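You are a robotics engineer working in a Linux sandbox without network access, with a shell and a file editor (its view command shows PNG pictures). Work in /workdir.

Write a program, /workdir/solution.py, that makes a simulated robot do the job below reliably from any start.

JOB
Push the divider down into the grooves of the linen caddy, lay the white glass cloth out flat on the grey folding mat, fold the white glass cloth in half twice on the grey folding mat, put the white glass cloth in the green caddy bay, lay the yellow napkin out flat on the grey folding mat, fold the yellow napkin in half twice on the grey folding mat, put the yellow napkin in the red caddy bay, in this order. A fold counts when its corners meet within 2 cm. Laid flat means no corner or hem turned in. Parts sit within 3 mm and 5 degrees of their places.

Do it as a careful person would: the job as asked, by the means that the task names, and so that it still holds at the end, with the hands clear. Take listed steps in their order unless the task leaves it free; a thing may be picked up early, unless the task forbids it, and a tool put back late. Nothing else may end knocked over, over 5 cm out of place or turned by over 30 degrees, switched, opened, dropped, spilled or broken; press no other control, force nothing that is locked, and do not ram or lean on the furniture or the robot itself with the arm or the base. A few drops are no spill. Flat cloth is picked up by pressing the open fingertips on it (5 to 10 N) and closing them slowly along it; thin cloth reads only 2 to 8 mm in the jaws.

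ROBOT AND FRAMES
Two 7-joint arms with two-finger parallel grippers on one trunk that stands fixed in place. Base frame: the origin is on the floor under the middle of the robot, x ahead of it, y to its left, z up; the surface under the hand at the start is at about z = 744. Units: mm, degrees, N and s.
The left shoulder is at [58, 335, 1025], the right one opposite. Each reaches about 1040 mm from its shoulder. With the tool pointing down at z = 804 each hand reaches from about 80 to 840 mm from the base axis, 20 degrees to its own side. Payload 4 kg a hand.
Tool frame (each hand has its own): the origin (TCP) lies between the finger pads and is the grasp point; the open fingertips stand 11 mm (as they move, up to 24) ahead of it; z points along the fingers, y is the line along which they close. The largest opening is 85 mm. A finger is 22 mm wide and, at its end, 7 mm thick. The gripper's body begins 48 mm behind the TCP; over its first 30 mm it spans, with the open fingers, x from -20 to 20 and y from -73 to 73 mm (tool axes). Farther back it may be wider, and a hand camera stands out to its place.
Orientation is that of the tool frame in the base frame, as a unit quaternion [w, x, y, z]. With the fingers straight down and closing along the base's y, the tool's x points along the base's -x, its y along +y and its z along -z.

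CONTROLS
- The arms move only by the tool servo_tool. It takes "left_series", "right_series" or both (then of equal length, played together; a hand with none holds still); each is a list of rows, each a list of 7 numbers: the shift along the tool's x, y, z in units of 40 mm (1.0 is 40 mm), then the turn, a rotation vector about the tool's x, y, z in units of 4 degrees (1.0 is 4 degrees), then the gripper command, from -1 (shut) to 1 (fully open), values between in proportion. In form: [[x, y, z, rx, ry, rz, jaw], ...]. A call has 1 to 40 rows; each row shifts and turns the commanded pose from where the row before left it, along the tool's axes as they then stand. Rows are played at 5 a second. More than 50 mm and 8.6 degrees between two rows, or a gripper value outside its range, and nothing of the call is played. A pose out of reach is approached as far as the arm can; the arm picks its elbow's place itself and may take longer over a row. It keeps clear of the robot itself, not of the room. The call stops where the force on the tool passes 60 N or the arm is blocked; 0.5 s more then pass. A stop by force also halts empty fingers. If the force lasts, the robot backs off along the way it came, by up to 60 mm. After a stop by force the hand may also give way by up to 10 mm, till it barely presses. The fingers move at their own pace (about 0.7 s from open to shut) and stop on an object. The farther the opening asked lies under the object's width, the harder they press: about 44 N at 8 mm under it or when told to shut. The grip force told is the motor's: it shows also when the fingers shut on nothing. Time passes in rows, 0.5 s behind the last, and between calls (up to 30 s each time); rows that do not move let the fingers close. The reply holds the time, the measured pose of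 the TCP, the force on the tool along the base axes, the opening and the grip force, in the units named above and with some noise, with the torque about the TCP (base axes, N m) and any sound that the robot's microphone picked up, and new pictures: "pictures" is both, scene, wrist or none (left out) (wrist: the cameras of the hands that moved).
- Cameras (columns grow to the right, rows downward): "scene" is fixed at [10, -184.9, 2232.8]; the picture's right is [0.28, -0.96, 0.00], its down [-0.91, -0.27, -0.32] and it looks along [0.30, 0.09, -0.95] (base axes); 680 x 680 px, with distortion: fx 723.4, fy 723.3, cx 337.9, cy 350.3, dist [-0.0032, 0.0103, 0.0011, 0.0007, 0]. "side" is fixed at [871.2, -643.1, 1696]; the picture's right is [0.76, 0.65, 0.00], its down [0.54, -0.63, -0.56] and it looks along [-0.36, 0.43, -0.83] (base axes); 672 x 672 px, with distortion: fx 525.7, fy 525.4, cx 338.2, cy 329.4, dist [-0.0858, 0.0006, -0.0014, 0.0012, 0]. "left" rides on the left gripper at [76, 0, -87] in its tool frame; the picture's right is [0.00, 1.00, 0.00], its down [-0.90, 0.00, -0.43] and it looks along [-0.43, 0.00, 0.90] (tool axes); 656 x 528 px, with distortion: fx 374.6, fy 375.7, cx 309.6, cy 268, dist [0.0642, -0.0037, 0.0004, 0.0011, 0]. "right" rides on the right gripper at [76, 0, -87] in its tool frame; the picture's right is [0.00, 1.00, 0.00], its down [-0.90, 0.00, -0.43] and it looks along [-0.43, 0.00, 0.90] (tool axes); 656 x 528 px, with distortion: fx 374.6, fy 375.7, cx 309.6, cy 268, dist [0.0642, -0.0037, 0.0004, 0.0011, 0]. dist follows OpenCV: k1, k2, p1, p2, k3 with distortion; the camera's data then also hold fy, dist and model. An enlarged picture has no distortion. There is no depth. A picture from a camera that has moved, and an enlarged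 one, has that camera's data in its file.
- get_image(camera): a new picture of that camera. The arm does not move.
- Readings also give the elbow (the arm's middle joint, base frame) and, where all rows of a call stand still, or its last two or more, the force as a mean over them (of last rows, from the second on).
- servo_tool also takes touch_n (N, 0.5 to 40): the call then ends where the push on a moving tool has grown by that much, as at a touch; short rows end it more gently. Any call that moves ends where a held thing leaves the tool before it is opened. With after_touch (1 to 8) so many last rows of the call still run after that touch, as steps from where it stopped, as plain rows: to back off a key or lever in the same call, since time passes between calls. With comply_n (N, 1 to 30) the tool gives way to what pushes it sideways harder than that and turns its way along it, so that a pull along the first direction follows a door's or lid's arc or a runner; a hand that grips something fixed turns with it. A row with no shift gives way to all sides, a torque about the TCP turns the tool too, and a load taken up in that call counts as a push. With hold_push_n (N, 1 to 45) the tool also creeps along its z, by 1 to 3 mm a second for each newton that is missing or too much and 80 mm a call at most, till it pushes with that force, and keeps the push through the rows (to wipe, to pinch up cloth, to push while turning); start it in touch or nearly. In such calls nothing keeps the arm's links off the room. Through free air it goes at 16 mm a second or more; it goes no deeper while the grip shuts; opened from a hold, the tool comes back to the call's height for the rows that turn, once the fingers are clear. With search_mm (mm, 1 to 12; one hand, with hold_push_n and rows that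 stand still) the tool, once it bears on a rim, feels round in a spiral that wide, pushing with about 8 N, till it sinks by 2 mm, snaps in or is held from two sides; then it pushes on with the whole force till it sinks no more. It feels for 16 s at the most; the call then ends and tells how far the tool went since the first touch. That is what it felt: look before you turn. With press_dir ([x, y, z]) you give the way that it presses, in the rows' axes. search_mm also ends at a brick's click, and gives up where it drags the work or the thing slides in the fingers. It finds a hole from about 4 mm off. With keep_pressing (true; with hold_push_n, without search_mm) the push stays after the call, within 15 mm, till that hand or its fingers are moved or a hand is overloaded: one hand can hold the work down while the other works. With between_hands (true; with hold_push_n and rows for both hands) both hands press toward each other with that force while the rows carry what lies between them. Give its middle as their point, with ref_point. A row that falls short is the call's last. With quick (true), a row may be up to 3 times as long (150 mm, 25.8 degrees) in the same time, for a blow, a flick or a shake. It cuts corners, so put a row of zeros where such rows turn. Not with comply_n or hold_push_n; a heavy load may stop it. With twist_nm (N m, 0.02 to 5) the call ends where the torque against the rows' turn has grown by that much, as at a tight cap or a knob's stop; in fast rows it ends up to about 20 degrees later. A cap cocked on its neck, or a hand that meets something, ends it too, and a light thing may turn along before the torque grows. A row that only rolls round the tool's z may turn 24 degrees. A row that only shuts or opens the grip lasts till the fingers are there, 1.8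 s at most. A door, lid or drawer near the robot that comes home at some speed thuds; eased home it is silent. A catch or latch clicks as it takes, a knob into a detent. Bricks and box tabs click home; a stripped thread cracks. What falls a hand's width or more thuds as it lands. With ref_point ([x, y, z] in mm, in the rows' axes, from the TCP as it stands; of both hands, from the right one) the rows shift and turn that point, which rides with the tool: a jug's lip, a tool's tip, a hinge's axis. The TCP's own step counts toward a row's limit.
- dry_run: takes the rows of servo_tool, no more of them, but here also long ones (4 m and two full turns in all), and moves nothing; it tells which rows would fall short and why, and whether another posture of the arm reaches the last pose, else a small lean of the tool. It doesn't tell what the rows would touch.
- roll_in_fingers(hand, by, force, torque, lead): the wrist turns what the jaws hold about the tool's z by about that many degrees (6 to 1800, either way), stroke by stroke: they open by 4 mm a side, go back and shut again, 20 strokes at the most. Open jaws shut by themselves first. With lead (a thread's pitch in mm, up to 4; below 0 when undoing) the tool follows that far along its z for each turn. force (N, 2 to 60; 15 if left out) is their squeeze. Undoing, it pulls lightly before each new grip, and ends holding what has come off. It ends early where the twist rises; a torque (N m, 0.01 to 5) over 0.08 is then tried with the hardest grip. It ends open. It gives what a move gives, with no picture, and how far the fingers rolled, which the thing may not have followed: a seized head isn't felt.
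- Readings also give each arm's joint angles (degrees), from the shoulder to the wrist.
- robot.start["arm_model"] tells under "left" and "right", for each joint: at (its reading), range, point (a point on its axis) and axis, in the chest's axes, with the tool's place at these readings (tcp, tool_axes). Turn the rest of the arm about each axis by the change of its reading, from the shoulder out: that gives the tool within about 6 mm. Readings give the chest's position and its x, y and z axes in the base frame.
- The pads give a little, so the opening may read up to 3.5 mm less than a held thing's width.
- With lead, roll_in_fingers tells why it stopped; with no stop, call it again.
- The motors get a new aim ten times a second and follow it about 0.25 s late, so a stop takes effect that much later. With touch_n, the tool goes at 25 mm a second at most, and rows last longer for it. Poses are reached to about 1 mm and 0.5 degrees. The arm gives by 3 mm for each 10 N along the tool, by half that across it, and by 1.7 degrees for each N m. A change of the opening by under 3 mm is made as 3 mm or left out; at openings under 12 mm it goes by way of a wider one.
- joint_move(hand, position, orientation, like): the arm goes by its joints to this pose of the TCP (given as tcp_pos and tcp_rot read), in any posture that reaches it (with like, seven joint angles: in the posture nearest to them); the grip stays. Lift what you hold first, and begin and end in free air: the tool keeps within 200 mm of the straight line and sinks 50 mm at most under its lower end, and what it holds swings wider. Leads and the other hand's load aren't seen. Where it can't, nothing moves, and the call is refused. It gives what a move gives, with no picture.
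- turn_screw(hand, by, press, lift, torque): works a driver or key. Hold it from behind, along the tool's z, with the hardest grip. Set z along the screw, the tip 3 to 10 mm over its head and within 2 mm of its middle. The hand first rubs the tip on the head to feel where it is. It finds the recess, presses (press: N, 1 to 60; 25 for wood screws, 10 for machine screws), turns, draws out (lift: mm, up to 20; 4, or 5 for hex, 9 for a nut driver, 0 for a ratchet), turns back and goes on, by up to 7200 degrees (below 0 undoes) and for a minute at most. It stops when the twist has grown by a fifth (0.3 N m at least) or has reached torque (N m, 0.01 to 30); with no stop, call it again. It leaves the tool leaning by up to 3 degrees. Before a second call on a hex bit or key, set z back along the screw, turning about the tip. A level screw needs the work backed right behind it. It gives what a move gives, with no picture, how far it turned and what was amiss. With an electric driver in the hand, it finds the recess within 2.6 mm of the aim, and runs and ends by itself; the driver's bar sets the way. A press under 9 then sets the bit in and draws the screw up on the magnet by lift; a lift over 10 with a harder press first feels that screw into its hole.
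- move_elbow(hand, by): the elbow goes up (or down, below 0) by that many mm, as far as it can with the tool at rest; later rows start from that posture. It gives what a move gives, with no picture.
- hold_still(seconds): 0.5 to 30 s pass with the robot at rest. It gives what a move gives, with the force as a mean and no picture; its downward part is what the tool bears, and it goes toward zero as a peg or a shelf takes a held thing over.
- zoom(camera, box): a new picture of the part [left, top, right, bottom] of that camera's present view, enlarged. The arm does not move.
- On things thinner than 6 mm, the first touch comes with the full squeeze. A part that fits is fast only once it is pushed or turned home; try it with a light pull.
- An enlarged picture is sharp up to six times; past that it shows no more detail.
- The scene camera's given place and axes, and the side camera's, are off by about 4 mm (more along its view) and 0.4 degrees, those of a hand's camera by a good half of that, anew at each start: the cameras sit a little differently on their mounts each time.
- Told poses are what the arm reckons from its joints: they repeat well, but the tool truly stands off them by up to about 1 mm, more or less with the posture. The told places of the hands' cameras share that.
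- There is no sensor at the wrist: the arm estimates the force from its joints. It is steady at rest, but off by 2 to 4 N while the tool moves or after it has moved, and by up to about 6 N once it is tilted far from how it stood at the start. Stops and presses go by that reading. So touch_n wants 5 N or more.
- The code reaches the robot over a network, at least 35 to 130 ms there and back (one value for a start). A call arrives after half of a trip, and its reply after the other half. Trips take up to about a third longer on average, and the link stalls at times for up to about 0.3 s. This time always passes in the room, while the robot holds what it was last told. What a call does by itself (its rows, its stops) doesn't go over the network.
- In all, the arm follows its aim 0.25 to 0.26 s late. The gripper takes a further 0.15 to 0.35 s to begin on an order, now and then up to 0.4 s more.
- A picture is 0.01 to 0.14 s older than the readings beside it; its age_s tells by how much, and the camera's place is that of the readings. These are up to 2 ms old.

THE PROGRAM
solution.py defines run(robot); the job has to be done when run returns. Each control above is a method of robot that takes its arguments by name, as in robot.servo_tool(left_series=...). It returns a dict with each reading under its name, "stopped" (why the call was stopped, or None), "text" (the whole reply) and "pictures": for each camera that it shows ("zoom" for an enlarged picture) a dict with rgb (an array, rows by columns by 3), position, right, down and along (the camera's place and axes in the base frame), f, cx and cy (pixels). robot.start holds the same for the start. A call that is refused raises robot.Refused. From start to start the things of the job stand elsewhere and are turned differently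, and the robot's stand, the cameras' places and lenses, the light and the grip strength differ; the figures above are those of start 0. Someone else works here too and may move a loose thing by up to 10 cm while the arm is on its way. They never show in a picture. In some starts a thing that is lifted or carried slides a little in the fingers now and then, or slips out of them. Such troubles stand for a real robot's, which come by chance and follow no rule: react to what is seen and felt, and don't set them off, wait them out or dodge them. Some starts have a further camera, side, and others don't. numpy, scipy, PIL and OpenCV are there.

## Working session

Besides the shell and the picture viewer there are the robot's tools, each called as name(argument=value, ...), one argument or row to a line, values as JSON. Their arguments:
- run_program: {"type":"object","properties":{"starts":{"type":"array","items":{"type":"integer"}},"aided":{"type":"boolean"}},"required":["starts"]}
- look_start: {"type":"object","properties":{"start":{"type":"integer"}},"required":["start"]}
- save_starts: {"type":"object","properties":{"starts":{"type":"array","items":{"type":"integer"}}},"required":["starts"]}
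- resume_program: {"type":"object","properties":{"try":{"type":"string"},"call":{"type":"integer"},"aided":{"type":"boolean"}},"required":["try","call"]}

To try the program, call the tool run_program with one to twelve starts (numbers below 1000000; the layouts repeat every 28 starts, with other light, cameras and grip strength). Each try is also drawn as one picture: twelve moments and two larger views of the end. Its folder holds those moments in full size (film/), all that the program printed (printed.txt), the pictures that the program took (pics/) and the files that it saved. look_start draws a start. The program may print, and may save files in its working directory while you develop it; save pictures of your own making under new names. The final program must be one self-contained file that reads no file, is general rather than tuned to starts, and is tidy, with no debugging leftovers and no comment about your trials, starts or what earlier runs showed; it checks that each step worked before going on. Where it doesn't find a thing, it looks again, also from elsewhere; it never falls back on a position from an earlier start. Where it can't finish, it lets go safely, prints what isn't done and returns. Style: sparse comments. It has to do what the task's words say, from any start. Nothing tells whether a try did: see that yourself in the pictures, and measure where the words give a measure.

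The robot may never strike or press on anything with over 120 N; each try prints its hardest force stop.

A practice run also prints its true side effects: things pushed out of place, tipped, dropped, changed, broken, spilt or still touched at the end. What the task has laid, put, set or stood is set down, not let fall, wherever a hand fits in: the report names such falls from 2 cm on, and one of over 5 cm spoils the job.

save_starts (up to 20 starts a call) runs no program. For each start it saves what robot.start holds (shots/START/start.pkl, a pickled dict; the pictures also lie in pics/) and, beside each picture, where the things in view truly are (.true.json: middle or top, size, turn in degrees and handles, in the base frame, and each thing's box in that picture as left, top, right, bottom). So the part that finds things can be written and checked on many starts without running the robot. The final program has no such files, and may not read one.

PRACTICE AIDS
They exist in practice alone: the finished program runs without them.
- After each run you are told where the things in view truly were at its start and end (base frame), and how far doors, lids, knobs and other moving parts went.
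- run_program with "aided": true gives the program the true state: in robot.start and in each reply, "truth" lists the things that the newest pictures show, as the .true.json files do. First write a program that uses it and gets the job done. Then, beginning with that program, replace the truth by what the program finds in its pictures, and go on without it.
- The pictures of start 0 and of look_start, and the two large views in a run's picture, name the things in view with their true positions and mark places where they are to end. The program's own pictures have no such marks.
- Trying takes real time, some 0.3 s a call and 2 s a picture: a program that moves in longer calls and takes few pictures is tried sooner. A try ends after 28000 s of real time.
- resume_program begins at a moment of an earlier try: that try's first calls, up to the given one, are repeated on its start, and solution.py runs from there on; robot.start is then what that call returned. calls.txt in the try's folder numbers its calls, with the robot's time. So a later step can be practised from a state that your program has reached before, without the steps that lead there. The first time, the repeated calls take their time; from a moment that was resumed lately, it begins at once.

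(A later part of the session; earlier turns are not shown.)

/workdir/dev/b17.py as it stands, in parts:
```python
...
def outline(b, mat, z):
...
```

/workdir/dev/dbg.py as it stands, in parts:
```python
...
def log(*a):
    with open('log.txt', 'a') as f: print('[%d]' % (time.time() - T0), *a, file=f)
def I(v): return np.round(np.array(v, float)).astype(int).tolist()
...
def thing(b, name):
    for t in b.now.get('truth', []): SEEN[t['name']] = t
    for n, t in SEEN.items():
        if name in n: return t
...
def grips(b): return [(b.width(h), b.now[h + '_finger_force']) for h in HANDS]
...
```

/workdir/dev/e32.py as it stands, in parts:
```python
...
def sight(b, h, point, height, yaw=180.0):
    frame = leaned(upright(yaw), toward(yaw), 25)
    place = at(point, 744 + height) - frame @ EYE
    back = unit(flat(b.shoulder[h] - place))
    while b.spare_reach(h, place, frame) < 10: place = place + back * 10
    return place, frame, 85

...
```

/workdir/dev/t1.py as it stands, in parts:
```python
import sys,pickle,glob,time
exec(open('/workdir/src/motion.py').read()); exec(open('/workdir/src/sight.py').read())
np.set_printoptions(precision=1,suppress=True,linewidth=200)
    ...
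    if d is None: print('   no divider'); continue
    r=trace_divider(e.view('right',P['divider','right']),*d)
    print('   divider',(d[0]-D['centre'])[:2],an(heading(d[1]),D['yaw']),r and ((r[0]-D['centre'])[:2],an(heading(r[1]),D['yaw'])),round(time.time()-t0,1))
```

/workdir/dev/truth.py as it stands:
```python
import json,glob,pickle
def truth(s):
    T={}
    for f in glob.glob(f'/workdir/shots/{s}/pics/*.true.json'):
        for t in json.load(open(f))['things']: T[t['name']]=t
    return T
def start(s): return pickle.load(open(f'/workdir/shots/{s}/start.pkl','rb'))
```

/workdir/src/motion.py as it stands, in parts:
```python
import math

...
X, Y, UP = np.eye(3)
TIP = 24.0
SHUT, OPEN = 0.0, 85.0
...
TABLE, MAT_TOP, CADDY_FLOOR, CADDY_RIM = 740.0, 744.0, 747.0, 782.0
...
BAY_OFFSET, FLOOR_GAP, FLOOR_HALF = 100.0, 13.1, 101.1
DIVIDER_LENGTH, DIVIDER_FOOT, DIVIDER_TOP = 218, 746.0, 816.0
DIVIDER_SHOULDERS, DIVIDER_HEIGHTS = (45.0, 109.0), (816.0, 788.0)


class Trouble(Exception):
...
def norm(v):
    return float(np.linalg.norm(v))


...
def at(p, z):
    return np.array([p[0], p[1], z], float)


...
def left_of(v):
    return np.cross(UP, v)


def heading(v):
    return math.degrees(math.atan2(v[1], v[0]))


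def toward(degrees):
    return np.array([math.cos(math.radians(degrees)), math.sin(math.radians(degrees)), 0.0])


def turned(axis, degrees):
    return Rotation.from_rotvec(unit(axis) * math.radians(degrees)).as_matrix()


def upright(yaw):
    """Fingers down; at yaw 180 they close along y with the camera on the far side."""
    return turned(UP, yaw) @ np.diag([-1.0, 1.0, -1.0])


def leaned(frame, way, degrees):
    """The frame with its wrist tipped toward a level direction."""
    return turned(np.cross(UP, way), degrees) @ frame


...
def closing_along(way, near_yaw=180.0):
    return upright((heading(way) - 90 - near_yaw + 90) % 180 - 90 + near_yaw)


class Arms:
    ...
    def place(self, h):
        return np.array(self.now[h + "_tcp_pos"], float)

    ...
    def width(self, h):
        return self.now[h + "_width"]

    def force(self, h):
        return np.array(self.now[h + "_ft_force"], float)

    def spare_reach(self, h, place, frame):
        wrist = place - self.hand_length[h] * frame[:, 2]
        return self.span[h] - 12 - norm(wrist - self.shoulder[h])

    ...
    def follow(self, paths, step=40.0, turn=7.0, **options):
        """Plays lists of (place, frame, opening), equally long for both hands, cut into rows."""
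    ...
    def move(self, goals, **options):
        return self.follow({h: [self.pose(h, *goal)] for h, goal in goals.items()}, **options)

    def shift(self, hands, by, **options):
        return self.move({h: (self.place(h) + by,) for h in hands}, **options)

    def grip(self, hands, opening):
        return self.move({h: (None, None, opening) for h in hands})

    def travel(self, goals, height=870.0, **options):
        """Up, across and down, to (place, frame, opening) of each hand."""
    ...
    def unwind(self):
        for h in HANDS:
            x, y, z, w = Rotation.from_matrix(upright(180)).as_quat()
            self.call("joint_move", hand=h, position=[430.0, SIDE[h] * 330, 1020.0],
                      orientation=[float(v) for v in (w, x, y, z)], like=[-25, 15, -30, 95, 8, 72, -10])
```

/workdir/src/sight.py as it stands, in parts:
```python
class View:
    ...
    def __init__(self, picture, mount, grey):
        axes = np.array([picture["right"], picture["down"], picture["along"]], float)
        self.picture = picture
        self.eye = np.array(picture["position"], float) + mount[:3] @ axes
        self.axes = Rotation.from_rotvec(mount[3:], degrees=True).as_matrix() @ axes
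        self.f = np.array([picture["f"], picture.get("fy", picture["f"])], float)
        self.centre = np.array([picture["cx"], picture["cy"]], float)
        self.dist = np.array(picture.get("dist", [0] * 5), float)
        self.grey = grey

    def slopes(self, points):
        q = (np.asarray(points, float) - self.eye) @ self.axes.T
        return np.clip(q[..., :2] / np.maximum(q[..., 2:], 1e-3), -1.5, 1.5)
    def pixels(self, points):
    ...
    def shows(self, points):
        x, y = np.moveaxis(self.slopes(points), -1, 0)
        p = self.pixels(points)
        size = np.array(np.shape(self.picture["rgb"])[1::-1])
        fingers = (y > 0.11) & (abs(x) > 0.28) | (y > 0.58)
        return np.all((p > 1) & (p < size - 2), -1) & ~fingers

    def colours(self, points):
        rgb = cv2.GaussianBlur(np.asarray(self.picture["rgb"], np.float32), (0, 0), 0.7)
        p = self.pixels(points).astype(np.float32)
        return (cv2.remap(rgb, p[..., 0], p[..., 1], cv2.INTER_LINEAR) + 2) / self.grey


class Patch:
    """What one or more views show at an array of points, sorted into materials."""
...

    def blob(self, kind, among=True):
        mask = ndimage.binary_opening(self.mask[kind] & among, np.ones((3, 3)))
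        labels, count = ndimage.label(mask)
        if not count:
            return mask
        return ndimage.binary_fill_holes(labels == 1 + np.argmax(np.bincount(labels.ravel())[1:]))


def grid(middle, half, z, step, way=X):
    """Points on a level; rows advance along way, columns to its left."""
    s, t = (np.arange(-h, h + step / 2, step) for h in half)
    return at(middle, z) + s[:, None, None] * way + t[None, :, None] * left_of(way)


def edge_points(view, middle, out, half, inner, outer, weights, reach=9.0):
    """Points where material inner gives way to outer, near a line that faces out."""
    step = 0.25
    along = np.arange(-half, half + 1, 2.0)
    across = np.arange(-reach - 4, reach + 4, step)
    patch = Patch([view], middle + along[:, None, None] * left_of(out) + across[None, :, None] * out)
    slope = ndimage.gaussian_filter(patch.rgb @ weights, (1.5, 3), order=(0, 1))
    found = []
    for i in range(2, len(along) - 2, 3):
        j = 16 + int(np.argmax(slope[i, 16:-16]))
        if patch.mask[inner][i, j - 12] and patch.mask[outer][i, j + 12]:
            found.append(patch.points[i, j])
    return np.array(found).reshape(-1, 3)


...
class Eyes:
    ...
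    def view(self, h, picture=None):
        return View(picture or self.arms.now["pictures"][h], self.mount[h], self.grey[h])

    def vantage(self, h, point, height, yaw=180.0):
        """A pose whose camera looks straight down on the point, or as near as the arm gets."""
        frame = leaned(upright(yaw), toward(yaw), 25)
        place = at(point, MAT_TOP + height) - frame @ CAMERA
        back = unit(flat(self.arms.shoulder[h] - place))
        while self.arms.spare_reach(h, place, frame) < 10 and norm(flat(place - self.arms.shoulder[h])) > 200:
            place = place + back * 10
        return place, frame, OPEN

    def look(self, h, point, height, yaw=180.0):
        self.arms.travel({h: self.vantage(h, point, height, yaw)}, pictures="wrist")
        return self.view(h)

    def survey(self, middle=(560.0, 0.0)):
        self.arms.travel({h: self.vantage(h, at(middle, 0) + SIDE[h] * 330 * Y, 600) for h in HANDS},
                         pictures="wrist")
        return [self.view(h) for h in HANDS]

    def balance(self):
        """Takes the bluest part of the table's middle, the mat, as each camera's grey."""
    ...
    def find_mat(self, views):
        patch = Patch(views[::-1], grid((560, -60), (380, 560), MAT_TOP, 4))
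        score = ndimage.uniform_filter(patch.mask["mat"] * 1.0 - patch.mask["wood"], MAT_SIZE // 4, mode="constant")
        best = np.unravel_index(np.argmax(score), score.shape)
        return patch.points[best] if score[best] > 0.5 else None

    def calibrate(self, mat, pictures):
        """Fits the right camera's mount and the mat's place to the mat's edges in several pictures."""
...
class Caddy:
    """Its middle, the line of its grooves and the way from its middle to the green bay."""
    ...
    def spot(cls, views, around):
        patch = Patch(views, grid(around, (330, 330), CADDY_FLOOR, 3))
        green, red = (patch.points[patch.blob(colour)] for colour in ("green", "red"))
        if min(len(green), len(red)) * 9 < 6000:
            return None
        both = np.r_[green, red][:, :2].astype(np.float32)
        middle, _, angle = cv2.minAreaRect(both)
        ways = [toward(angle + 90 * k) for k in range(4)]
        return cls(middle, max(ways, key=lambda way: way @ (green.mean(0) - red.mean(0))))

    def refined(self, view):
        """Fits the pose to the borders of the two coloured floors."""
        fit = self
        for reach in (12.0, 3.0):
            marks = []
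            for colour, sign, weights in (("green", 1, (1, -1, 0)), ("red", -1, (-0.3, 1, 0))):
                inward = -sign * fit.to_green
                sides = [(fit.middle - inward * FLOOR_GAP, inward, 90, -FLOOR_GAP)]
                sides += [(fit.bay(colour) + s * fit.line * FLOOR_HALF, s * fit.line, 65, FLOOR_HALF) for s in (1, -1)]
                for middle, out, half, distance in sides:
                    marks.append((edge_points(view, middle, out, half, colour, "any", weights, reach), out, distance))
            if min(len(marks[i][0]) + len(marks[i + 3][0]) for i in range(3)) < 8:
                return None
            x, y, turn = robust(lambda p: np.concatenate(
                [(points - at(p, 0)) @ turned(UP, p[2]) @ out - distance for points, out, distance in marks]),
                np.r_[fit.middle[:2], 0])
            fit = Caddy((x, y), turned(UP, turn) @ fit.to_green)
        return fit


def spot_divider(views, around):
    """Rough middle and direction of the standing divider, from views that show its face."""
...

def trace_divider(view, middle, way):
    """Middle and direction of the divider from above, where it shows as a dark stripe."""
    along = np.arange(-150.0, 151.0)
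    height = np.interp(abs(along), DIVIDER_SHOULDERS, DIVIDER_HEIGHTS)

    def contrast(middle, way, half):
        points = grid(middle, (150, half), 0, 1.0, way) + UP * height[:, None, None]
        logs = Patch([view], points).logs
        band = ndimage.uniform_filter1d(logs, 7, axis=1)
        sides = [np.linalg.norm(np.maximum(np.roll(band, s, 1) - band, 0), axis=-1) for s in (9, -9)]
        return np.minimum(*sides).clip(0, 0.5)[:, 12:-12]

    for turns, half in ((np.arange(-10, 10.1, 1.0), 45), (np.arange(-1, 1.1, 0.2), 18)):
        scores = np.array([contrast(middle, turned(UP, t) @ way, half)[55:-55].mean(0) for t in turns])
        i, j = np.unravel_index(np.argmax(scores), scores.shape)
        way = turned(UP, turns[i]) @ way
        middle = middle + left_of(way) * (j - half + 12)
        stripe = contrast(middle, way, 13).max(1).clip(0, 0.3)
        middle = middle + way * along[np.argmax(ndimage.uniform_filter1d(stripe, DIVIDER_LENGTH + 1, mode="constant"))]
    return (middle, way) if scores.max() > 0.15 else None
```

```bash
cd /workdir; python3 - <<'E'
s=open('src/sight.py').read()
s=s.replace('''        self.grey = grey

''','''        self.grey = grey
        self.rgb = cv2.GaussianBlur(np.asarray(picture["rgb"], np.float32), (0, 0), 0.7) + 2

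''',1)
s=s.replace('''np.array(np.shape(self.picture["rgb"])[1::-1])''','np.array(self.rgb.shape[1::-1])')
s=s.replace('''        rgb = cv2.GaussianBlur(np.asarray(self.picture["rgb"], np.float32), (0, 0), 0.7)
        p = self.pixels(points).astype(np.float32)
        return (cv2.remap(rgb, p[..., 0], p[..., 1], cv2.INTER_LINEAR) + 2) / self.grey
''','''        return self.sample(self.pixels(points))

    def sample(self, pixels):
        u, v = np.moveaxis(pixels.astype(np.float32), -1, 0)
        return cv2.remap(self.rgb, u, v, cv2.INTER_LINEAR, borderMode=cv2.BORDER_REPLICATE) / self.grey
''')
s=s.replace('''    def blob(self''','''    def share(self, kind, size):
        """Mean over a box: 1 where the material shows, -1 where another does, 0 where nothing is seen."""
        step = norm(self.points[1, 0] - self.points[0, 0])
        return ndimage.uniform_filter(2.0 * self.mask[kind] - self.seen, np.round(np.divide(size, step)), mode="constant")

    def blob(self''')
s=s.replace('''def edge_points(''','''def best_pose(views, around, half, z, step, angles, score):
    """The score, place and direction at which score(patch) peaks."""
    found = []
    for angle in angles:
        patch = Patch(views, grid(around, (half, half), z, step, toward(angle)))
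        scores = score(patch)
        best = np.unravel_index(np.argmax(scores), scores.shape)
        found.append((scores[best], patch.points[best], toward(angle)))
    return max(found, key=lambda entry: entry[0])


def edge_points(''')
s=s.replace("if patch.mask[inner][i, j - 12] and patch.mask[outer][i, j + 12]:","if patch.mask[inner][i, j - 12] and (patch.mask[outer] & ~patch.mask[inner])[i, j + 12]:")
old=s[s.index("        patch = Patch(views, grid(around, (330, 330)"):s.index("    def refined")]
s=s.replace(old,'''        def score(patch):
            green, red = (patch.share(colour, (174, 2 * FLOOR_HALF)) for colour in ("green", "red"))
            return np.roll(green, -20, 0) + np.roll(red, 20, 0)

        share, middle, to_green = best_pose(views, around, 380, CADDY_FLOOR, BAY_OFFSET / 20, range(0, 360, 4), score)
        return cls(middle, to_green) if share > 0.7 else None

''')
old=s[s.index("def trace_divider"):]
s=s.replace(old,'''def divider_corners(foot, way, up=UP):
    """The board's corners, for the middle of its lower edge at foot."""
    across = np.cross(up, way)
    return np.array([foot + way * s * along + up * height + across * face
                     for along, height in DIVIDER_OUTLINE for s in (1, -1) for face in (4, -4)])


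def silhouette(view, corners, gap):
    """How much brighter the picture is just outside the corners' hull than just inside."""
    hull = cv2.convexHull(view.pixels(corners).astype(np.float32))[:, 0]
    sides = np.roll(hull, -1, 0) - hull
    lengths = np.linalg.norm(sides, axis=1)
    out = sides[:, None, ::-1] * (1, -1) / np.maximum(lengths, 1e-6)[:, None, None]
    rim = hull[:, None] + sides[:, None] * np.linspace(0.04, 0.96, 24)[:, None]
    outer, inner = (np.log(view.sample(rim + out * s * gap)) for s in (1, -1))
    contrast = np.linalg.norm(outer - inner, axis=-1) * np.where((outer - inner)[..., 2] > 0, 1, 0)
    return np.average(np.tanh(contrast).mean(1), weights=np.sqrt(lengths))


def fit_divider(view, middle, way):
    """Foot and direction of the standing divider, fitted to its outline."""
    def pose(p):
        return at(middle, DIVIDER_FOOT) + way * p[0] + left_of(way) * p[1], turned(UP, p[2]) @ way

    def misfit(p, gap):
        return -silhouette(view, divider_corners(*pose(p)), gap)

    fit = min(itertools.product(range(-16, 17, 4), range(-24, 25, 4), range(-6, 7, 2)), key=lambda p: misfit(p, 4))
    for gap in (3, 1.2):
        fit = optimize.minimize(misfit, fit, (gap,), "Nelder-Mead",
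                                options={"initial_simplex": fit + np.eye(4, 3) * gap / 2, "xatol": 0.05}).x
    return pose(fit) if misfit(fit, 2) < -0.4 else None
''')
open('src/sight.py','w').write(s)
s=open('src/motion.py').read()
s=s.replace("import math","import itertools\nimport math",1)
s=s.replace('''DIVIDER_LENGTH, DIVIDER_FOOT, DIVIDER_TOP = 218, 746.0, 816.0
DIVIDER_SHOULDERS, DIVIDER_HEIGHTS = (45.0, 109.0), (816.0, 788.0)
''','''DIVIDER_FOOT, DIVIDER_HALF, DIVIDER_HEIGHT = 746.0, 108.5, 70.0
DIVIDER_OUTLINE = ((DIVIDER_HALF, 0.0), (DIVIDER_HALF, 42.0), (41.0, DIVIDER_HEIGHT))
''')
open('src/motion.py','w').write(s)
s=open('dev/t1.py').read()
s=s.replace("r=trace_divider(e.view('right',P['divider','right']),*d)","r=fit_divider(e.view('right',P['mat270','right']),*d); r2=fit_divider(e.view('right',P['divider','right']),*d); print('    top',r2 and ((r2[0]-D['centre'])[:2],an(heading(r2[1]),D['yaw'])), r and [round(silhouette(e.view('right',P[t,'right']),divider_corners(*r),2),2) for t in ('mat270','divider')])")
open('dev/t1.py','w').write(s)
E
python3 dev/t1.py | grep -v -E '^      (green|red)'
```

```text
336 mat [5. 1. 0.] [ 0.6 -0.6  0. ] mount [ 2.7  1.2 -0.5] [ 1.4 -0.8 -0. ]
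   caddy [1.  3.8] -2.0 [-1.2 -2. ] -0.34 [-1.2 -2.1  0. ]
    top (array([ 0.5, -1.8]), 0.11) [np.float64(0.75), np.float64(0.52)]
   divider [-4.9 -4.9] -1.64 (array([-0.5, -1.3]), -0.36) 3.7
337 mat [ 5. -1.  0.] [-1.5  0.3  0. ] mount [-0.9  2.9  2. ] [1.9 1.4 0. ]
   caddy [-2.1 -2.4] -2.0 [-2.3  0.5] -0.13 [-1.8  0.3  0. ]
    top (array([ 1.2, -0. ]), 1.0) [np.float64(0.73), np.float64(0.38)]
   divider [-6.9 -1.3] -3.34 (array([-1.8,  0.6]), -0.02) 4.1
339 mat [ 3. -1.  0.] [ 0.7 -1.8  0. ] mount [-0.4  1.3 -2.4] [ 2.4 -1.   0. ]
   caddy [ 1.1 -2.3] -0.0 [-0.6 -2.1] 0.08 [-0.7 -1.7  0. ]
    top (array([ 0.2, -2.5]), -0.37) [np.float64(0.75), np.float64(0.58)]
   divider [-3.1 -2.9] -2.11 (array([ 0.3, -3.5]), -0.43) 2.8
342 mat [-1. -1.  0.] [-0.1  0.3  0. ] mount [ 0.2  1.1 -1.2] [ 0.9  0.4 -0. ]
   caddy [-4.4  1. ] -1.0 [0.6 0.4] 0.28 [-0.1  0.6  0. ]
    top (array([ 1. , -0.4]), 0.65) [np.float64(0.77), np.float64(0.41)]
   divider [-5.5 -0.5] 0.46 (array([-1.1,  0.5]), 0.5) 3.3
344 mat [ 1. -1.  0.] [ 0.9 -0.8  0. ] mount [ 0.2 -0.2 -0.3] [ 0.8 -0.  -0. ]
   caddy [ 1.9 -6.8] 2.0 [-1.1 -2.2] 0.14 [-1. -2.  0.]
    top (array([ 4.8, -1.9]), 0.65) [np.float64(0.78), np.float64(0.19)]
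   divider [-4.3 -3.8] -1.19 (array([-0.2, -2.6]), -0.63) 2.2
354 mat [ 3. -1.  0.] [ 1.9 -1.2  0. ] mount [-0.1  1.3  2.9] [ 1.8 -0.6  0. ]
   caddy [-2.9 -3.1] -1.0 [ 1.6 -0.8] -0.5 [ 1.3 -0.4  0. ]
    top (array([ 2. , -1.7]), 0.18) [np.float64(0.71), np.float64(0.47)]
   divider [-2.7 -4.1] -1.12 (array([ 1.3, -1.9]), 0.14) 3.7
```

```bash
cd /workdir; cat > dev/t4.py <<'E'
import sys; sys.path.insert(0,'/workdir/dev')
exec(open('/workdir/src/motion.py').read())
from truth import truth,start
class R: start=start(0)
b=Arms(R)
def find(T,n): return [v for k,v in T.items() if n in k][0]
def clear(p,L):
    c=np.array(L['centre']); d=toward(L['yaw']); n=left_of(d)
    a,s,z=(p-c)@d,abs((p-c)@n),p[2]-740
    # A-frame
    t=np.clip(((s-96)*-96+z*265)/(96**2+265**2),0,1); e=math.hypot(s-(96-96*t),z-265*t)
    return math.hypot(e,max(abs(a)-210,0))
for s in range(28):
    T=truth(s); D=find(T,'divider'); L=find(T,'leaflet'); K=find(T,'linen'); way=toward(D['yaw']); way*=np.sign(way[1]); foot=at(D['centre'],746)
    best=None
    for tip,lean,off in itertools.product(range(0,19),range(0,51,5),(0,15,30)):
        Z=turned(-way,tip); f=Z@leaned(upright(heading(way)+180),-way,lean); p=foot+Z@(UP*57-way*off)
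        cost=tip/4+(lean/35)**2+off/40
        if b.spare_reach('right',p,f)>3 and (best is None or cost<best[0]): best=(cost,tip,lean,off,p,f)
    if best is None: print(s,'none'); continue
    c,tip,lean,off,p,f=best
    cl=min(clear(p-f[:,2]*t,L) for t in range(48,330,10))
    l=toward(K['yaw']); l*=np.sign(l@toward(45)); F=turned(UP,heading(l)-heading(way))@leaned(upright(heading(way)+180),-way,lean); P=at(K['centre'],804)-l*off
    cl2=min(clear(P-F[:,2]*t,L) for t in range(48,330,10))
    print(s,D['centre'][:2],round(heading(way)),'tip',tip,'lean',lean,'off',off,'clear',round(cl),'| caddy',K['centre'][:2],round(heading(l)),'spare',round(b.spare_reach('right',P,F)),'clear',round(cl2),'wrist',np.round(P-F[:,2]*309))
E
python3 dev/t4.py
```

```text
Traceback (most recent call last):
  File "/workdir/dev/t4.py", line 14, in <module>
    T=truth(s); D=find(T,'divider'); L=find(T,'leaflet'); K=find(T,'linen'); way=toward(D['yaw']); way*=np.sign(way[1]); foot=at(D['centre'],746)
                                       ~~~~^^^^^^^^^^^^^
  File "/workdir/dev/t4.py", line 6, in find
    def find(T,n): return [v for k,v in T.items() if n in k][0]
                          ~~~~~~~~~~~~~~~~~~~~~~~~~~~~~~~~~~^^^
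IndexError: list index out of range
```

```bash
cd /workdir; sed -i "s/def find(T,n): return \[v for k,v in T.items() if n in k\]\[0\]/def find(T,n): return ([v for k,v in T.items() if n in k]+[dict(centre=[2000,0,0],yaw=90)])[0]/" dev/t4.py; python3 dev/t4.py
```

```text
0 [758.0, 33.0] 89 tip 2 lean 30 off 0 clear 1155 | caddy [555.0, -443.0] 88 spare 166 clear 1378 wrist [ 550. -597. 1072.]
1 [782.0, -137.0] 68 tip 0 lean 15 off 0 clear 1132 | caddy [565.0, -583.0] 96 spare 109 clear 1396 wrist [ 573. -663. 1102.]
2 [734.0, -129.0] 93 tip 0 lean 0 off 0 clear 1175 | caddy [530.0, -530.0] 84 spare 207 clear 1415 wrist [ 530. -530. 1113.]
3 [817.0, -36.0] 93 tip 12 lean 20 off 0 clear 1112 | caddy [620.0, -468.0] 78 spare 131 clear 1321 wrist [ 598. -571. 1094.]
4 [837.0, -29.0] 80 tip 8 lean 35 off 0 clear 1090 | caddy [644.0, -452.0] 93 spare 60 clear 1291 wrist [ 653. -629. 1057.]
5 [831.0, -66.0] 88 tip 10 lean 30 off 0 clear 1096 | caddy [632.0, -492.0] 83 spare 87 clear 1315 wrist [ 613. -645. 1072.]
6 [746.0, -59.0] 106 tip 4 lean 0 off 0 clear 139 | caddy [518.0, -532.0] 7 spare 217 clear 209 wrist [ 518. -532. 1113.]
7 [755.0, -75.0] 98 tip 2 lean 20 off 0 clear 1155 | caddy [581.0, -443.0] 85 spare 164 clear 1352 wrist [ 572. -548. 1094.]
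8 [662.0, -155.0] 101 tip 0 lean 0 off 0 clear 146 | caddy [484.0, -579.0] 88 spare 226 clear 258 wrist [ 484. -579. 1113.]
9 [706.0, -34.0] 88 tip 0 lean 0 off 0 clear 106 | caddy [516.0, -378.0] 93 spare 256 clear 265 wrist [ 516. -378. 1113.]
10 [711.0, -80.0] 87 tip 0 lean 0 off 0 clear 1198 | caddy [524.0, -465.0] 97 spare 233 clear 1408 wrist [ 524. -465. 1113.]
11 [715.0, -19.0] 105 tip 0 lean 20 off 0 clear 1190 | caddy [528.0, -486.0] 100 spare 169 clear 1408 wrist [ 546. -590. 1094.]
12 [741.0, -45.0] 90 tip 0 lean 15 off 0 clear 1168 | caddy [592.0, -418.0] 89 spare 162 clear 1335 wrist [ 591. -498. 1102.]
13 [658.0, -112.0] 77 tip 0 lean 0 off 0 clear 106 | caddy [479.0, -484.0] 100 spare 270 clear 263 wrist [ 479. -484. 1113.]
14 [796.0, -82.0] 90 tip 5 lean 25 off 0 clear 1122 | caddy [601.0, -518.0] 91 spare 93 clear 1348 wrist [ 603. -649. 1084.]
15 [716.0, -49.0] 98 tip 0 lean 5 off 0 clear 103 | caddy [539.0, -430.0] 86 spare 223 clear 254 wrist [ 537. -457. 1112.]
16 [694.0, -80.0] 89 tip 0 lean 0 off 0 clear 107 | caddy [524.0, -381.0] 85 spare 248 clear 268 wrist [ 524. -381. 1113.]
17 [805.0, -118.0] 87 tip 4 lean 30 off 0 clear 1112 | caddy [628.0, -486.0] 86 spare 86 clear 1317 wrist [ 617. -640. 1072.]
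18 [817.0, 83.0] 95 tip 18 lean 30 off 0 clear 1120 | caddy [624.0, -434.0] 7 spare 293 clear 1328 wrist [ 471. -453. 1072.]
19 [757.0, 10.0] 86 tip 0 lean 30 off 0 clear 1153 | caddy [573.0, -439.0] 87 spare 154 clear 1360 wrist [ 565. -593. 1072.]
20 [764.0, -185.0] 90 tip 0 lean 5 off 0 clear 1145 | caddy [579.0, -516.0] 86 spare 159 clear 1366 wrist [ 577. -543. 1112.]
21 [765.0, 37.0] 86 tip 2 lean 30 off 0 clear 1149 | caddy [595.0, -411.0] 91 spare 136 clear 1332 wrist [ 598. -565. 1072.]
22 [733.0, -21.0] 101 tip 2 lean 15 off 0 clear 132 | caddy [514.0, -555.0] 72 spare 196 clear 281 wrist [ 489. -631. 1102.]
23 [714.0, -54.0] 85 tip 0 lean 0 off 0 clear 164 | caddy [556.0, -523.0] 3 spare 185 clear 225 wrist [ 556. -523. 1113.]
24 [714.0, -101.0] 83 tip 0 lean 0 off 0 clear 157 | caddy [523.0, -538.0] 94 spare 210 clear 259 wrist [ 523. -538. 1113.]
25 [750.0, 44.0] 85 tip 0 lean 30 off 0 clear 1161 | caddy [572.0, -447.0] 77 spare 176 clear 1367 wrist [ 537. -598. 1072.]
26 [752.0, 35.0] 90 tip 0 lean 35 off 0 clear 1157 | caddy [575.0, -459.0] 81 spare 150 clear 1366 wrist [ 547. -634. 1057.]
27 [647.0, -238.0] 83 tip 0 lean 0 off 0 clear 107 | caddy [493.0, -563.0] 91 spare 226 clear 250 wrist [ 493. -563. 1113.]
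```

```bash
cd /workdir; python3 - <<'E'
s=open('src/sight.py').read()
s=s.replace('''    def vantage(self, h, point, height, yaw=180.0):''','''    def vantage(self, h, point, height, yaw=180.0, opening=OPEN):''')
s=s.replace("        return place, frame, OPEN\n","        return place, frame, opening\n")
s=s.replace('''    def look(self, h, point, height, yaw=180.0):
        self.arms.travel({h: self.vantage(h, point, height, yaw)}, pictures="wrist")''','''    def look(self, h, *how):
        self.arms.travel({h: self.vantage(h, *how)}, pictures="wrist")''')
open('src/sight.py','w').write(s)
E
cat > src/room.py <<'E'


class Room:
    """The robot with what it knows of the mat and the caddy."""

    def __init__(self, robot):
        self.arms = Arms(robot)
        self.eyes = Eyes(self.arms)
        self.mat = self.caddy = None

    def get_bearings(self):
        self.arms.unwind()
        for middle in ((560, 0), (480, -100), (620, 100)):
            self.eyes.survey(middle)
            views = self.eyes.balance()
            mat = self.eyes.find_mat(views)
            if mat is None:
                continue
            self.caddy = self.caddy or Caddy.spot(views[::-1], mat - 400 * Y)
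            pictures = [self.eyes.look("right", mat + toward(yaw) * 50, 400, yaw).picture for yaw in (90, 180, 270)]
            self.mat = self.eyes.calibrate(mat, pictures)
            if self.mat is not None and self.caddy:
                return
        raise Trouble("the mat or the caddy can't be found")

    def find_caddy(self, yaw, aside=0.0, opening=OPEN):
        """Measures the caddy anew with the right hand's camera."""
        for height in (330, 330, 520, 330):
            point = self.caddy.middle + toward(yaw) * 70 + self.caddy.to_green * aside
            view = self.eyes.look("right", point, height, yaw, opening)
            rough = Caddy.spot([view], self.caddy.middle)
            fit = rough and rough.refined(view)
            self.caddy = fit or rough or self.caddy
            if fit and height < 400:
                return fit
        raise Trouble("the caddy can't be found")
E
cat > src/divider.py <<'E'


class Divider:
    """Takes the divider from where it stands and seats it in the caddy's grooves."""

    def __init__(self, room):
        self.room, self.arms, self.eyes = room, room.arms, room.eyes
        self.grasp = None

    def find(self):
        around = self.room.mat + X * 235
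        for back, height in ((130, 330), (170, 330), (130, 480), (130, 330), (200, 400)):
            view = self.eyes.look("right", around - X * back - Y * 60, height, 270)
            rough = spot_divider([view], around)
            if rough:
                around = rough[0]
                fit = fit_divider(view, *rough)
                if fit and view.shows(divider_corners(*fit)).all():
                    return fit
        raise Trouble("the divider can't be found")

    def plan(self, foot, way):
        """The least slanted grasp in reach; tipping the board a little toward the robot gains reach."""
        options = itertools.product(range(0, 21), range(0, 51, 5), (0, 15, 30))
        for tip, lean, offset in sorted(options, key=lambda o: o[0] / 3 + (o[1] / 40) ** 2 + o[2] / 40):
            self.grasp = np.array([-offset, 0, 57.0]), leaned(upright(180), -X, lean)
            up = turned(-way, tip) @ UP
            if self.arms.spare_reach("right", *self.hand(foot, way, up)[:2]) > 3:
                log('plan', tip, lean, offset)
                return up
        raise Trouble("the divider is out of reach")

    def hand(self, foot, way, up=UP, opening=SHUT):
        axes = np.array([way, np.cross(up, way), up]).T
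        return foot + axes @ self.grasp[0], axes @ self.grasp[1], opening

    def foot(self):
        axes = self.arms.frame("right") @ self.grasp[1].T
        return self.arms.place("right") - axes @ self.grasp[0]

    def held(self):
        return 4 < self.arms.width("right") < 11

    def pick(self, foot, way):
        arms, up = self.arms, self.plan(foot, way)
        arms.travel({"right": self.hand(foot + up * 50, way, up, 50)}, 880)
        arms.move({"right": self.hand(foot, way, up, 50)}, step=15)
        log('at', I(self.foot() - foot))
        arms.follow({"right": [self.hand(foot, way, up, w) for w in (40, 32, 24, 18, 13, SHUT, SHUT)]})
        log('grip', grips(arms), I(arms.force('right')))
        if not self.held():
            arms.move({"right": self.hand(foot + up * 60, way, up, 50)})
            return False
        arms.move({"right": self.hand(foot + up * 30, way, up)}, step=8)
        log('lift', grips(arms), I(arms.force('right')), thing(arms, 'divider'))
        arms.move({"right": self.hand(foot + UP * 75 - X * 50, way)}, step=20)
        return self.held()

    def insert(self):
        """One end goes into its groove and against the wall, then the other end follows."""
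        arms = self.arms
        way = self.room.caddy.line * np.sign(self.room.caddy.line @ toward(50))
        caddy = self.room.find_caddy(heading(way) + 180, 35, SHUT)
        way = caddy.line * np.sign(caddy.line @ way)
        log('caddy', np.round(caddy.middle - thing(arms, 'linen')['centre'], 1), round(heading(way), 1), thing(arms, 'linen')['yaw'], grips(arms))

        def pose(along, depth, tilt):
            turn = turned(left_of(way), tilt)
            corner = at(caddy.middle, CADDY_RIM - depth) + way * (DIVIDER_HALF + along)
            return {"right": self.hand(corner - turn @ way * DIVIDER_HALF, turn @ way, turn @ UP)}

        def note(tag, r):
            log(tag, r['stopped'], np.round(self.foot() - caddy.middle, 1), np.round(arms.force('right')), arms.now['right_moment'], grips(arms)[1], thing(arms, 'divider')['centre'], thing(arms, 'linen')['centre'])

        note('over', arms.travel(pose(-2.5, -12, 3), 860, pictures='wrist'))
        note('one end', arms.move(pose(-2.5, 8, 3), step=5, touch_n=10))
        note('wall', arms.move(pose(3.5, 8, 3), step=3))
        note('level', arms.follow({"right": [pose(2.5, 8, 3)["right"], pose(2.5, 8, 0)["right"]]}, turn=1, touch_n=12))
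        note('down', arms.move(pose(2.5, 33, 0), step=5, touch_n=12))
        down = [float(c) for c in arms.frame("right").T @ -UP]
        note('push', arms.follow({"right": [arms.pose("right")] * 8}, hold_push_n=20, press_dir=down))
        arms.grip(["right"], 40)
        arms.shift(["right"], UP * 60)

    def press_home(self):
        arms, caddy = self.arms, self.room.caddy
        frame = closing_along(caddy.line)
        arms.travel({"right": (at(caddy.middle, CADDY_FLOOR + DIVIDER_HEIGHT + TIP + 25), frame, SHUT)})
        r = arms.shift(["right"], -UP * 30, step=6, touch_n=6)
        log('touch', r['stopped'], arms.tip('right'))
        r = arms.follow({"right": [arms.pose("right")] * 8}, hold_push_n=28)
        log('press', arms.tip('right'), arms.force('right'), r['text'][-200:] if 'sound' in r['text'] else '')
        arms.shift(["right"], UP * 50)
E
cat > dev/e33.py <<'E'

def run(robot):
    room = Room(robot); room.get_bearings(); b = room.arms
    log('mat', np.round(room.mat - thing(b, 'mat')['top'], 1))
    d = Divider(room); f = d.find(); D = thing(b, 'divider'); log('div', np.round(f[0] - D['centre'], 1), round(heading(f[1]), 1), D['yaw'])
    if d.pick(*f):
        d.insert(); d.press_home()
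    room.find_caddy(180)
    log('END', thing(b, 'divider'), thing(b, 'linen'), b.now['clock'])
E
cat src/motion.py src/sight.py src/room.py dev/dbg.py src/divider.py dev/e33.py > solution.py; python3 -c "import solution"
```

```text
(no output)
```

run_program(
  starts=[2,3,4,6,18,26],
  aided=true,
)

```text
start 2: the program ran to its end; ended at 76 s after 26 calls; force stops 0; side effects: none; picture: runs/039_start2/film.png
truly, at the start (base frame, mm): linen caddy middle [530.0, -530.0, 761.0], turned -96.0 degrees; divider middle [734.0, -129.0, 781.0], turned -87.0 degrees; white glass cloth middle [439.0, 223.0, 741.0], its own corners [[290.0, 407.0, 741.0], [298.0, 47.0, 744.0], [579.0, 44.0, 748.0], [570.0, 405.0, 741.0]], 100% lying open; grey folding mat top [485.0, -145.0, 744.0], turned -90.0 degrees; green caddy bay top [430.0, -520.0, 747.0], turned -96.0 degrees; yellow napkin middle [729.0, 182.0, 741.0], its own corners [[581.0, 348.0, 741.0], [564.0, 46.0, 745.0], [867.0, 23.0, 741.0], [884.0, 325.0, 742.0]], 100% lying open; red caddy bay top [629.0, -540.0, 747.0], turned -96.0 degrees; slotted rest middle [734.0, -129.0, 752.0], turned -87.0 degrees
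truly, at the end (base frame, mm): linen caddy middle [530.0, -528.0, 761.0], turned -96.0 degrees; divider middle [531.0, -527.0, 781.0], turned -96.0 degrees; white glass cloth middle [439.0, 223.0, 741.0], its own corners [[290.0, 407.0, 741.0], [298.0, 47.0, 744.0], [579.0, 44.0, 748.0], [570.0, 405.0, 741.0]], 100% lying open; grey folding mat top [485.0, -145.0, 744.0], turned -90.0 degrees; green caddy bay top [431.0, -518.0, 747.0], turned -96.0 degrees; yellow napkin middle [729.0, 182.0, 741.0], its own corners [[581.0, 348.0, 741.0], [564.0, 46.0, 745.0], [867.0, 23.0, 741.0], [884.0, 325.0, 742.0]], 100% lying open; red caddy bay top [630.0, -538.0, 747.0], turned -96.0 degrees

start 3: the program ran to its end; ended at 82 s after 29 calls; force stops 0; side effects: none; picture: runs/039_start3/film.png
truly, at the start (base frame, mm): linen caddy middle [620.0, -468.0, 761.0], turned 78.0 degrees; divider middle [817.0, -36.0, 781.0], turned -87.0 degrees; white glass cloth middle [540.0, 294.0, 741.0], its own corners [[382.0, 471.0, 741.0], [408.0, 111.0, 747.0], [688.0, 123.0, 746.0], [662.0, 483.0, 741.0]], 100% lying open; grey folding mat top [585.0, -95.0, 744.0], turned -90.0 degrees; green caddy bay top [718.0, -489.0, 747.0], turned 78.0 degrees; yellow napkin middle [787.0, 273.0, 741.0], its own corners [[588.0, 372.0, 741.0], [686.0, 86.0, 746.0], [975.0, 178.0, 741.0], [877.0, 464.0, 742.0]], 100% lying open; red caddy bay top [522.0, -448.0, 747.0], turned 78.0 degrees
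truly, at the end (base frame, mm): linen caddy middle [620.0, -468.0, 761.0], turned 78.0 degrees; divider middle [713.0, -444.0, 773.0], turned -94.0 degrees; white glass cloth middle [540.0, 294.0, 741.0], its own corners [[382.0, 471.0, 741.0], [408.0, 111.0, 747.0], [688.0, 123.0, 746.0], [662.0, 483.0, 741.0]], 100% lying open; grey folding mat top [585.0, -95.0, 744.0], turned -90.0 degrees; green caddy bay top [718.0, -489.0, 747.0], turned 78.0 degrees; yellow napkin middle [787.0, 273.0, 741.0], its own corners [[588.0, 372.0, 741.0], [686.0, 86.0, 746.0], [975.0, 178.0, 741.0], [877.0, 464.0, 742.0]], 100% lying open; red caddy bay top [522.0, -448.0, 747.0], turned 78.0 degrees

start 4: the program ran to its end; ended at 78 s after 27 calls; force stops 0; side effects: none; picture: runs/039_start4/film.png
truly, at the start (base frame, mm): linen caddy middle [644.0, -452.0, 761.0], turned -87.0 degrees; divider middle [837.0, -29.0, 781.0], turned -100.0 degrees; white glass cloth middle [539.0, 287.0, 741.0], its own corners [[446.0, 505.0, 741.0], [357.0, 156.0, 733.0], [624.0, 77.0, 745.0], [715.0, 426.0, 742.0]], 100% lying open; grey folding mat top [585.0, -95.0, 744.0], turned -90.0 degrees; green caddy bay top [544.0, -457.0, 747.0], turned -87.0 degrees; yellow napkin middle [798.0, 272.0, 740.0], its own corners [[678.0, 458.0, 741.0], [616.0, 162.0, 741.0], [912.0, 94.0, 741.0], [973.0, 390.0, 742.0]], 100% lying open; red caddy bay top [744.0, -447.0, 747.0], turned -87.0 degrees
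truly, at the end (base frame, mm): linen caddy middle [643.0, -448.0, 761.0], turned -87.0 degrees; divider middle [644.0, -447.0, 781.0], turned -87.0 degrees; white glass cloth middle [539.0, 287.0, 741.0], its own corners [[446.0, 505.0, 741.0], [357.0, 156.0, 733.0], [624.0, 77.0, 745.0], [715.0, 426.0, 742.0]], 100% lying open; grey folding mat top [585.0, -95.0, 744.0], turned -90.0 degrees; green caddy bay top [543.0, -452.0, 747.0], turned -87.0 degrees; yellow napkin middle [798.0, 272.0, 740.0], its own corners [[678.0, 458.0, 741.0], [616.0, 162.0, 741.0], [912.0, 94.0, 741.0], [973.0, 390.0, 742.0]], 100% lying open; red caddy bay top [743.0, -443.0, 747.0], turned -87.0 degrees; leaflet middle [964.0, -370.0, 873.0], turned -90.0 degrees

start 6: the program ran to its end; ended at 80 s after 28 calls; force stops 0; side effects: none; picture: runs/039_start6/film.png
truly, at the start (base frame, mm): linen caddy middle [518.0, -532.0, 761.0], turned -173.0 degrees; divider middle [746.0, -59.0, 781.0], turned -74.0 degrees; white glass cloth middle [455.0, 252.0, 742.0], its own corners [[302.0, 433.0, 741.0], [318.0, 72.0, 745.0], [599.0, 76.0, 746.0], [582.0, 437.0, 742.0]], 100% lying open; grey folding mat top [485.0, -95.0, 744.0], turned -90.0 degrees; green caddy bay top [506.0, -433.0, 747.0], turned -173.0 degrees; yellow napkin middle [701.0, 295.0, 740.0], its own corners [[557.0, 464.0, 741.0], [533.0, 163.0, 741.0], [835.0, 133.0, 741.0], [859.0, 435.0, 742.0]], 100% lying open; red caddy bay top [530.0, -631.0, 747.0], turned -173.0 degrees; leaflet middle [790.0, -409.0, 873.0], turned -87.0 degrees
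truly, at the end (base frame, mm): linen caddy middle [523.0, -532.0, 761.0], turned -173.0 degrees; divider middle [524.0, -532.0, 781.0], turned -173.0 degrees; white glass cloth middle [455.0, 252.0, 742.0], its own corners [[302.0, 433.0, 741.0], [318.0, 72.0, 745.0], [599.0, 76.0, 746.0], [582.0, 437.0, 742.0]], 100% lying open; grey folding mat top [485.0, -95.0, 744.0], turned -90.0 degrees; green caddy bay top [511.0, -433.0, 747.0], turned -173.0 degrees; yellow napkin middle [701.0, 295.0, 740.0], its own corners [[557.0, 464.0, 741.0], [533.0, 163.0, 741.0], [835.0, 133.0, 741.0], [859.0, 435.0, 742.0]], 100% lying open; red caddy bay top [535.0, -631.0, 747.0], turned -173.0 degrees; leaflet middle [790.0, -409.0, 873.0], turned -87.0 degrees

start 18: the program ran to its end; ended at 82 s after 29 calls; force stops 0; side effects: none; picture: runs/039_start18/film.png
truly, at the start (base frame, mm): linen caddy middle [624.0, -434.0, 761.0], turned -173.0 degrees; divider middle [817.0, 83.0, 781.0], turned -85.0 degrees; white glass cloth middle [531.0, 399.0, 741.0], its own corners [[443.0, 619.0, 741.0], [355.0, 273.0, 716.0], [611.0, 186.0, 746.0], [710.0, 534.0, 741.0]], 100% lying open; grey folding mat top [585.0, 5.0, 744.0], turned -90.0 degrees; green caddy bay top [613.0, -335.0, 747.0], turned -173.0 degrees; yellow napkin middle [797.0, 333.0, 741.0], its own corners [[679.0, 521.0, 741.0], [613.0, 225.0, 742.0], [908.0, 153.0, 741.0], [974.0, 448.0, 742.0]], 100% lying open; red caddy bay top [635.0, -533.0, 747.0], turned -173.0 degrees; slotted rest middle [817.0, 83.0, 752.0], turned -85.0 degrees
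truly, at the end (base frame, mm): linen caddy middle [624.0, -434.0, 761.0], turned -173.0 degrees; divider middle [700.0, -85.0, 779.0], turned -113.0 degrees; white glass cloth middle [531.0, 399.0, 741.0], its own corners [[443.0, 619.0, 741.0], [355.0, 273.0, 716.0], [611.0, 186.0, 746.0], [710.0, 534.0, 741.0]], 100% lying open; grey folding mat top [585.0, 5.0, 744.0], turned -90.0 degrees; green caddy bay top [612.0, -335.0, 747.0], turned -173.0 degrees; yellow napkin middle [797.0, 333.0, 741.0], its own corners [[679.0, 521.0, 741.0], [613.0, 225.0, 742.0], [908.0, 153.0, 741.0], [974.0, 448.0, 742.0]], 100% lying open; red caddy bay top [635.0, -533.0, 747.0], turned -173.0 degrees; leaflet middle [919.0, -381.0, 873.0], turned -86.0 degrees

start 26: the program crashed; ended at 43 s after 11 calls; force stops 0; side effects: none; picture: runs/039_start26/film.png
truly, at the start (base frame, mm): linen caddy middle [575.0, -459.0, 761.0], turned -99.0 degrees; divider middle [752.0, 35.0, 781.0], turned -90.0 degrees; white glass cloth middle [492.0, 352.0, 741.0], its own corners [[362.0, 550.0, 741.0], [335.0, 190.0, 741.0], [613.0, 160.0, 748.0], [640.0, 520.0, 741.0]], 100% lying open; grey folding mat top [535.0, -45.0, 744.0], turned -90.0 degrees; green caddy bay top [476.0, -444.0, 747.0], turned -99.0 degrees; yellow napkin middle [729.0, 324.0, 740.0], its own corners [[577.0, 486.0, 741.0], [568.0, 184.0, 741.0], [872.0, 169.0, 741.0], [880.0, 471.0, 742.0]], 100% lying open; red caddy bay top [673.0, -474.0, 747.0], turned -99.0 degrees; slotted rest middle [752.0, 35.0, 752.0], turned -90.0 degrees
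truly, at the end (base frame, mm): linen caddy middle [575.0, -459.0, 761.0], turned -99.0 degrees; divider middle [752.0, 35.0, 781.0], turned -90.0 degrees; white glass cloth middle [492.0, 352.0, 741.0], its own corners [[362.0, 550.0, 741.0], [335.0, 190.0, 741.0], [613.0, 160.0, 748.0], [640.0, 520.0, 741.0]], 100% lying open; grey folding mat top [535.0, -45.0, 744.0], turned -90.0 degrees; green caddy bay top [476.0, -444.0, 747.0], turned -99.0 degrees; yellow napkin middle [729.0, 324.0, 740.0], its own corners [[577.0, 486.0, 741.0], [568.0, 184.0, 741.0], [872.0, 169.0, 741.0], [880.0, 471.0, 742.0]], 100% lying open; red caddy bay top [673.0, -474.0, 747.0], turned -99.0 degrees; slotted rest middle [752.0, 35.0, 752.0], turned -90.0 degrees; leaflet middle [914.0, -320.0, 873.0], turned -90.0 degrees
Traceback (most recent call last):
  File "solution.py", line 646, in run
    d = Divider(room); f = d.find(); D = thing(b, 'divider'); log('div', np.round(f[0] - D['centre'], 1), round(heading(f[1]), 1), D['yaw'])
                           ~~~~~~^^
  File "solution.py", line 568, in find
    raise Trouble("the divider can't be found")
<run_path>.Trouble: the divider can't be found
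```

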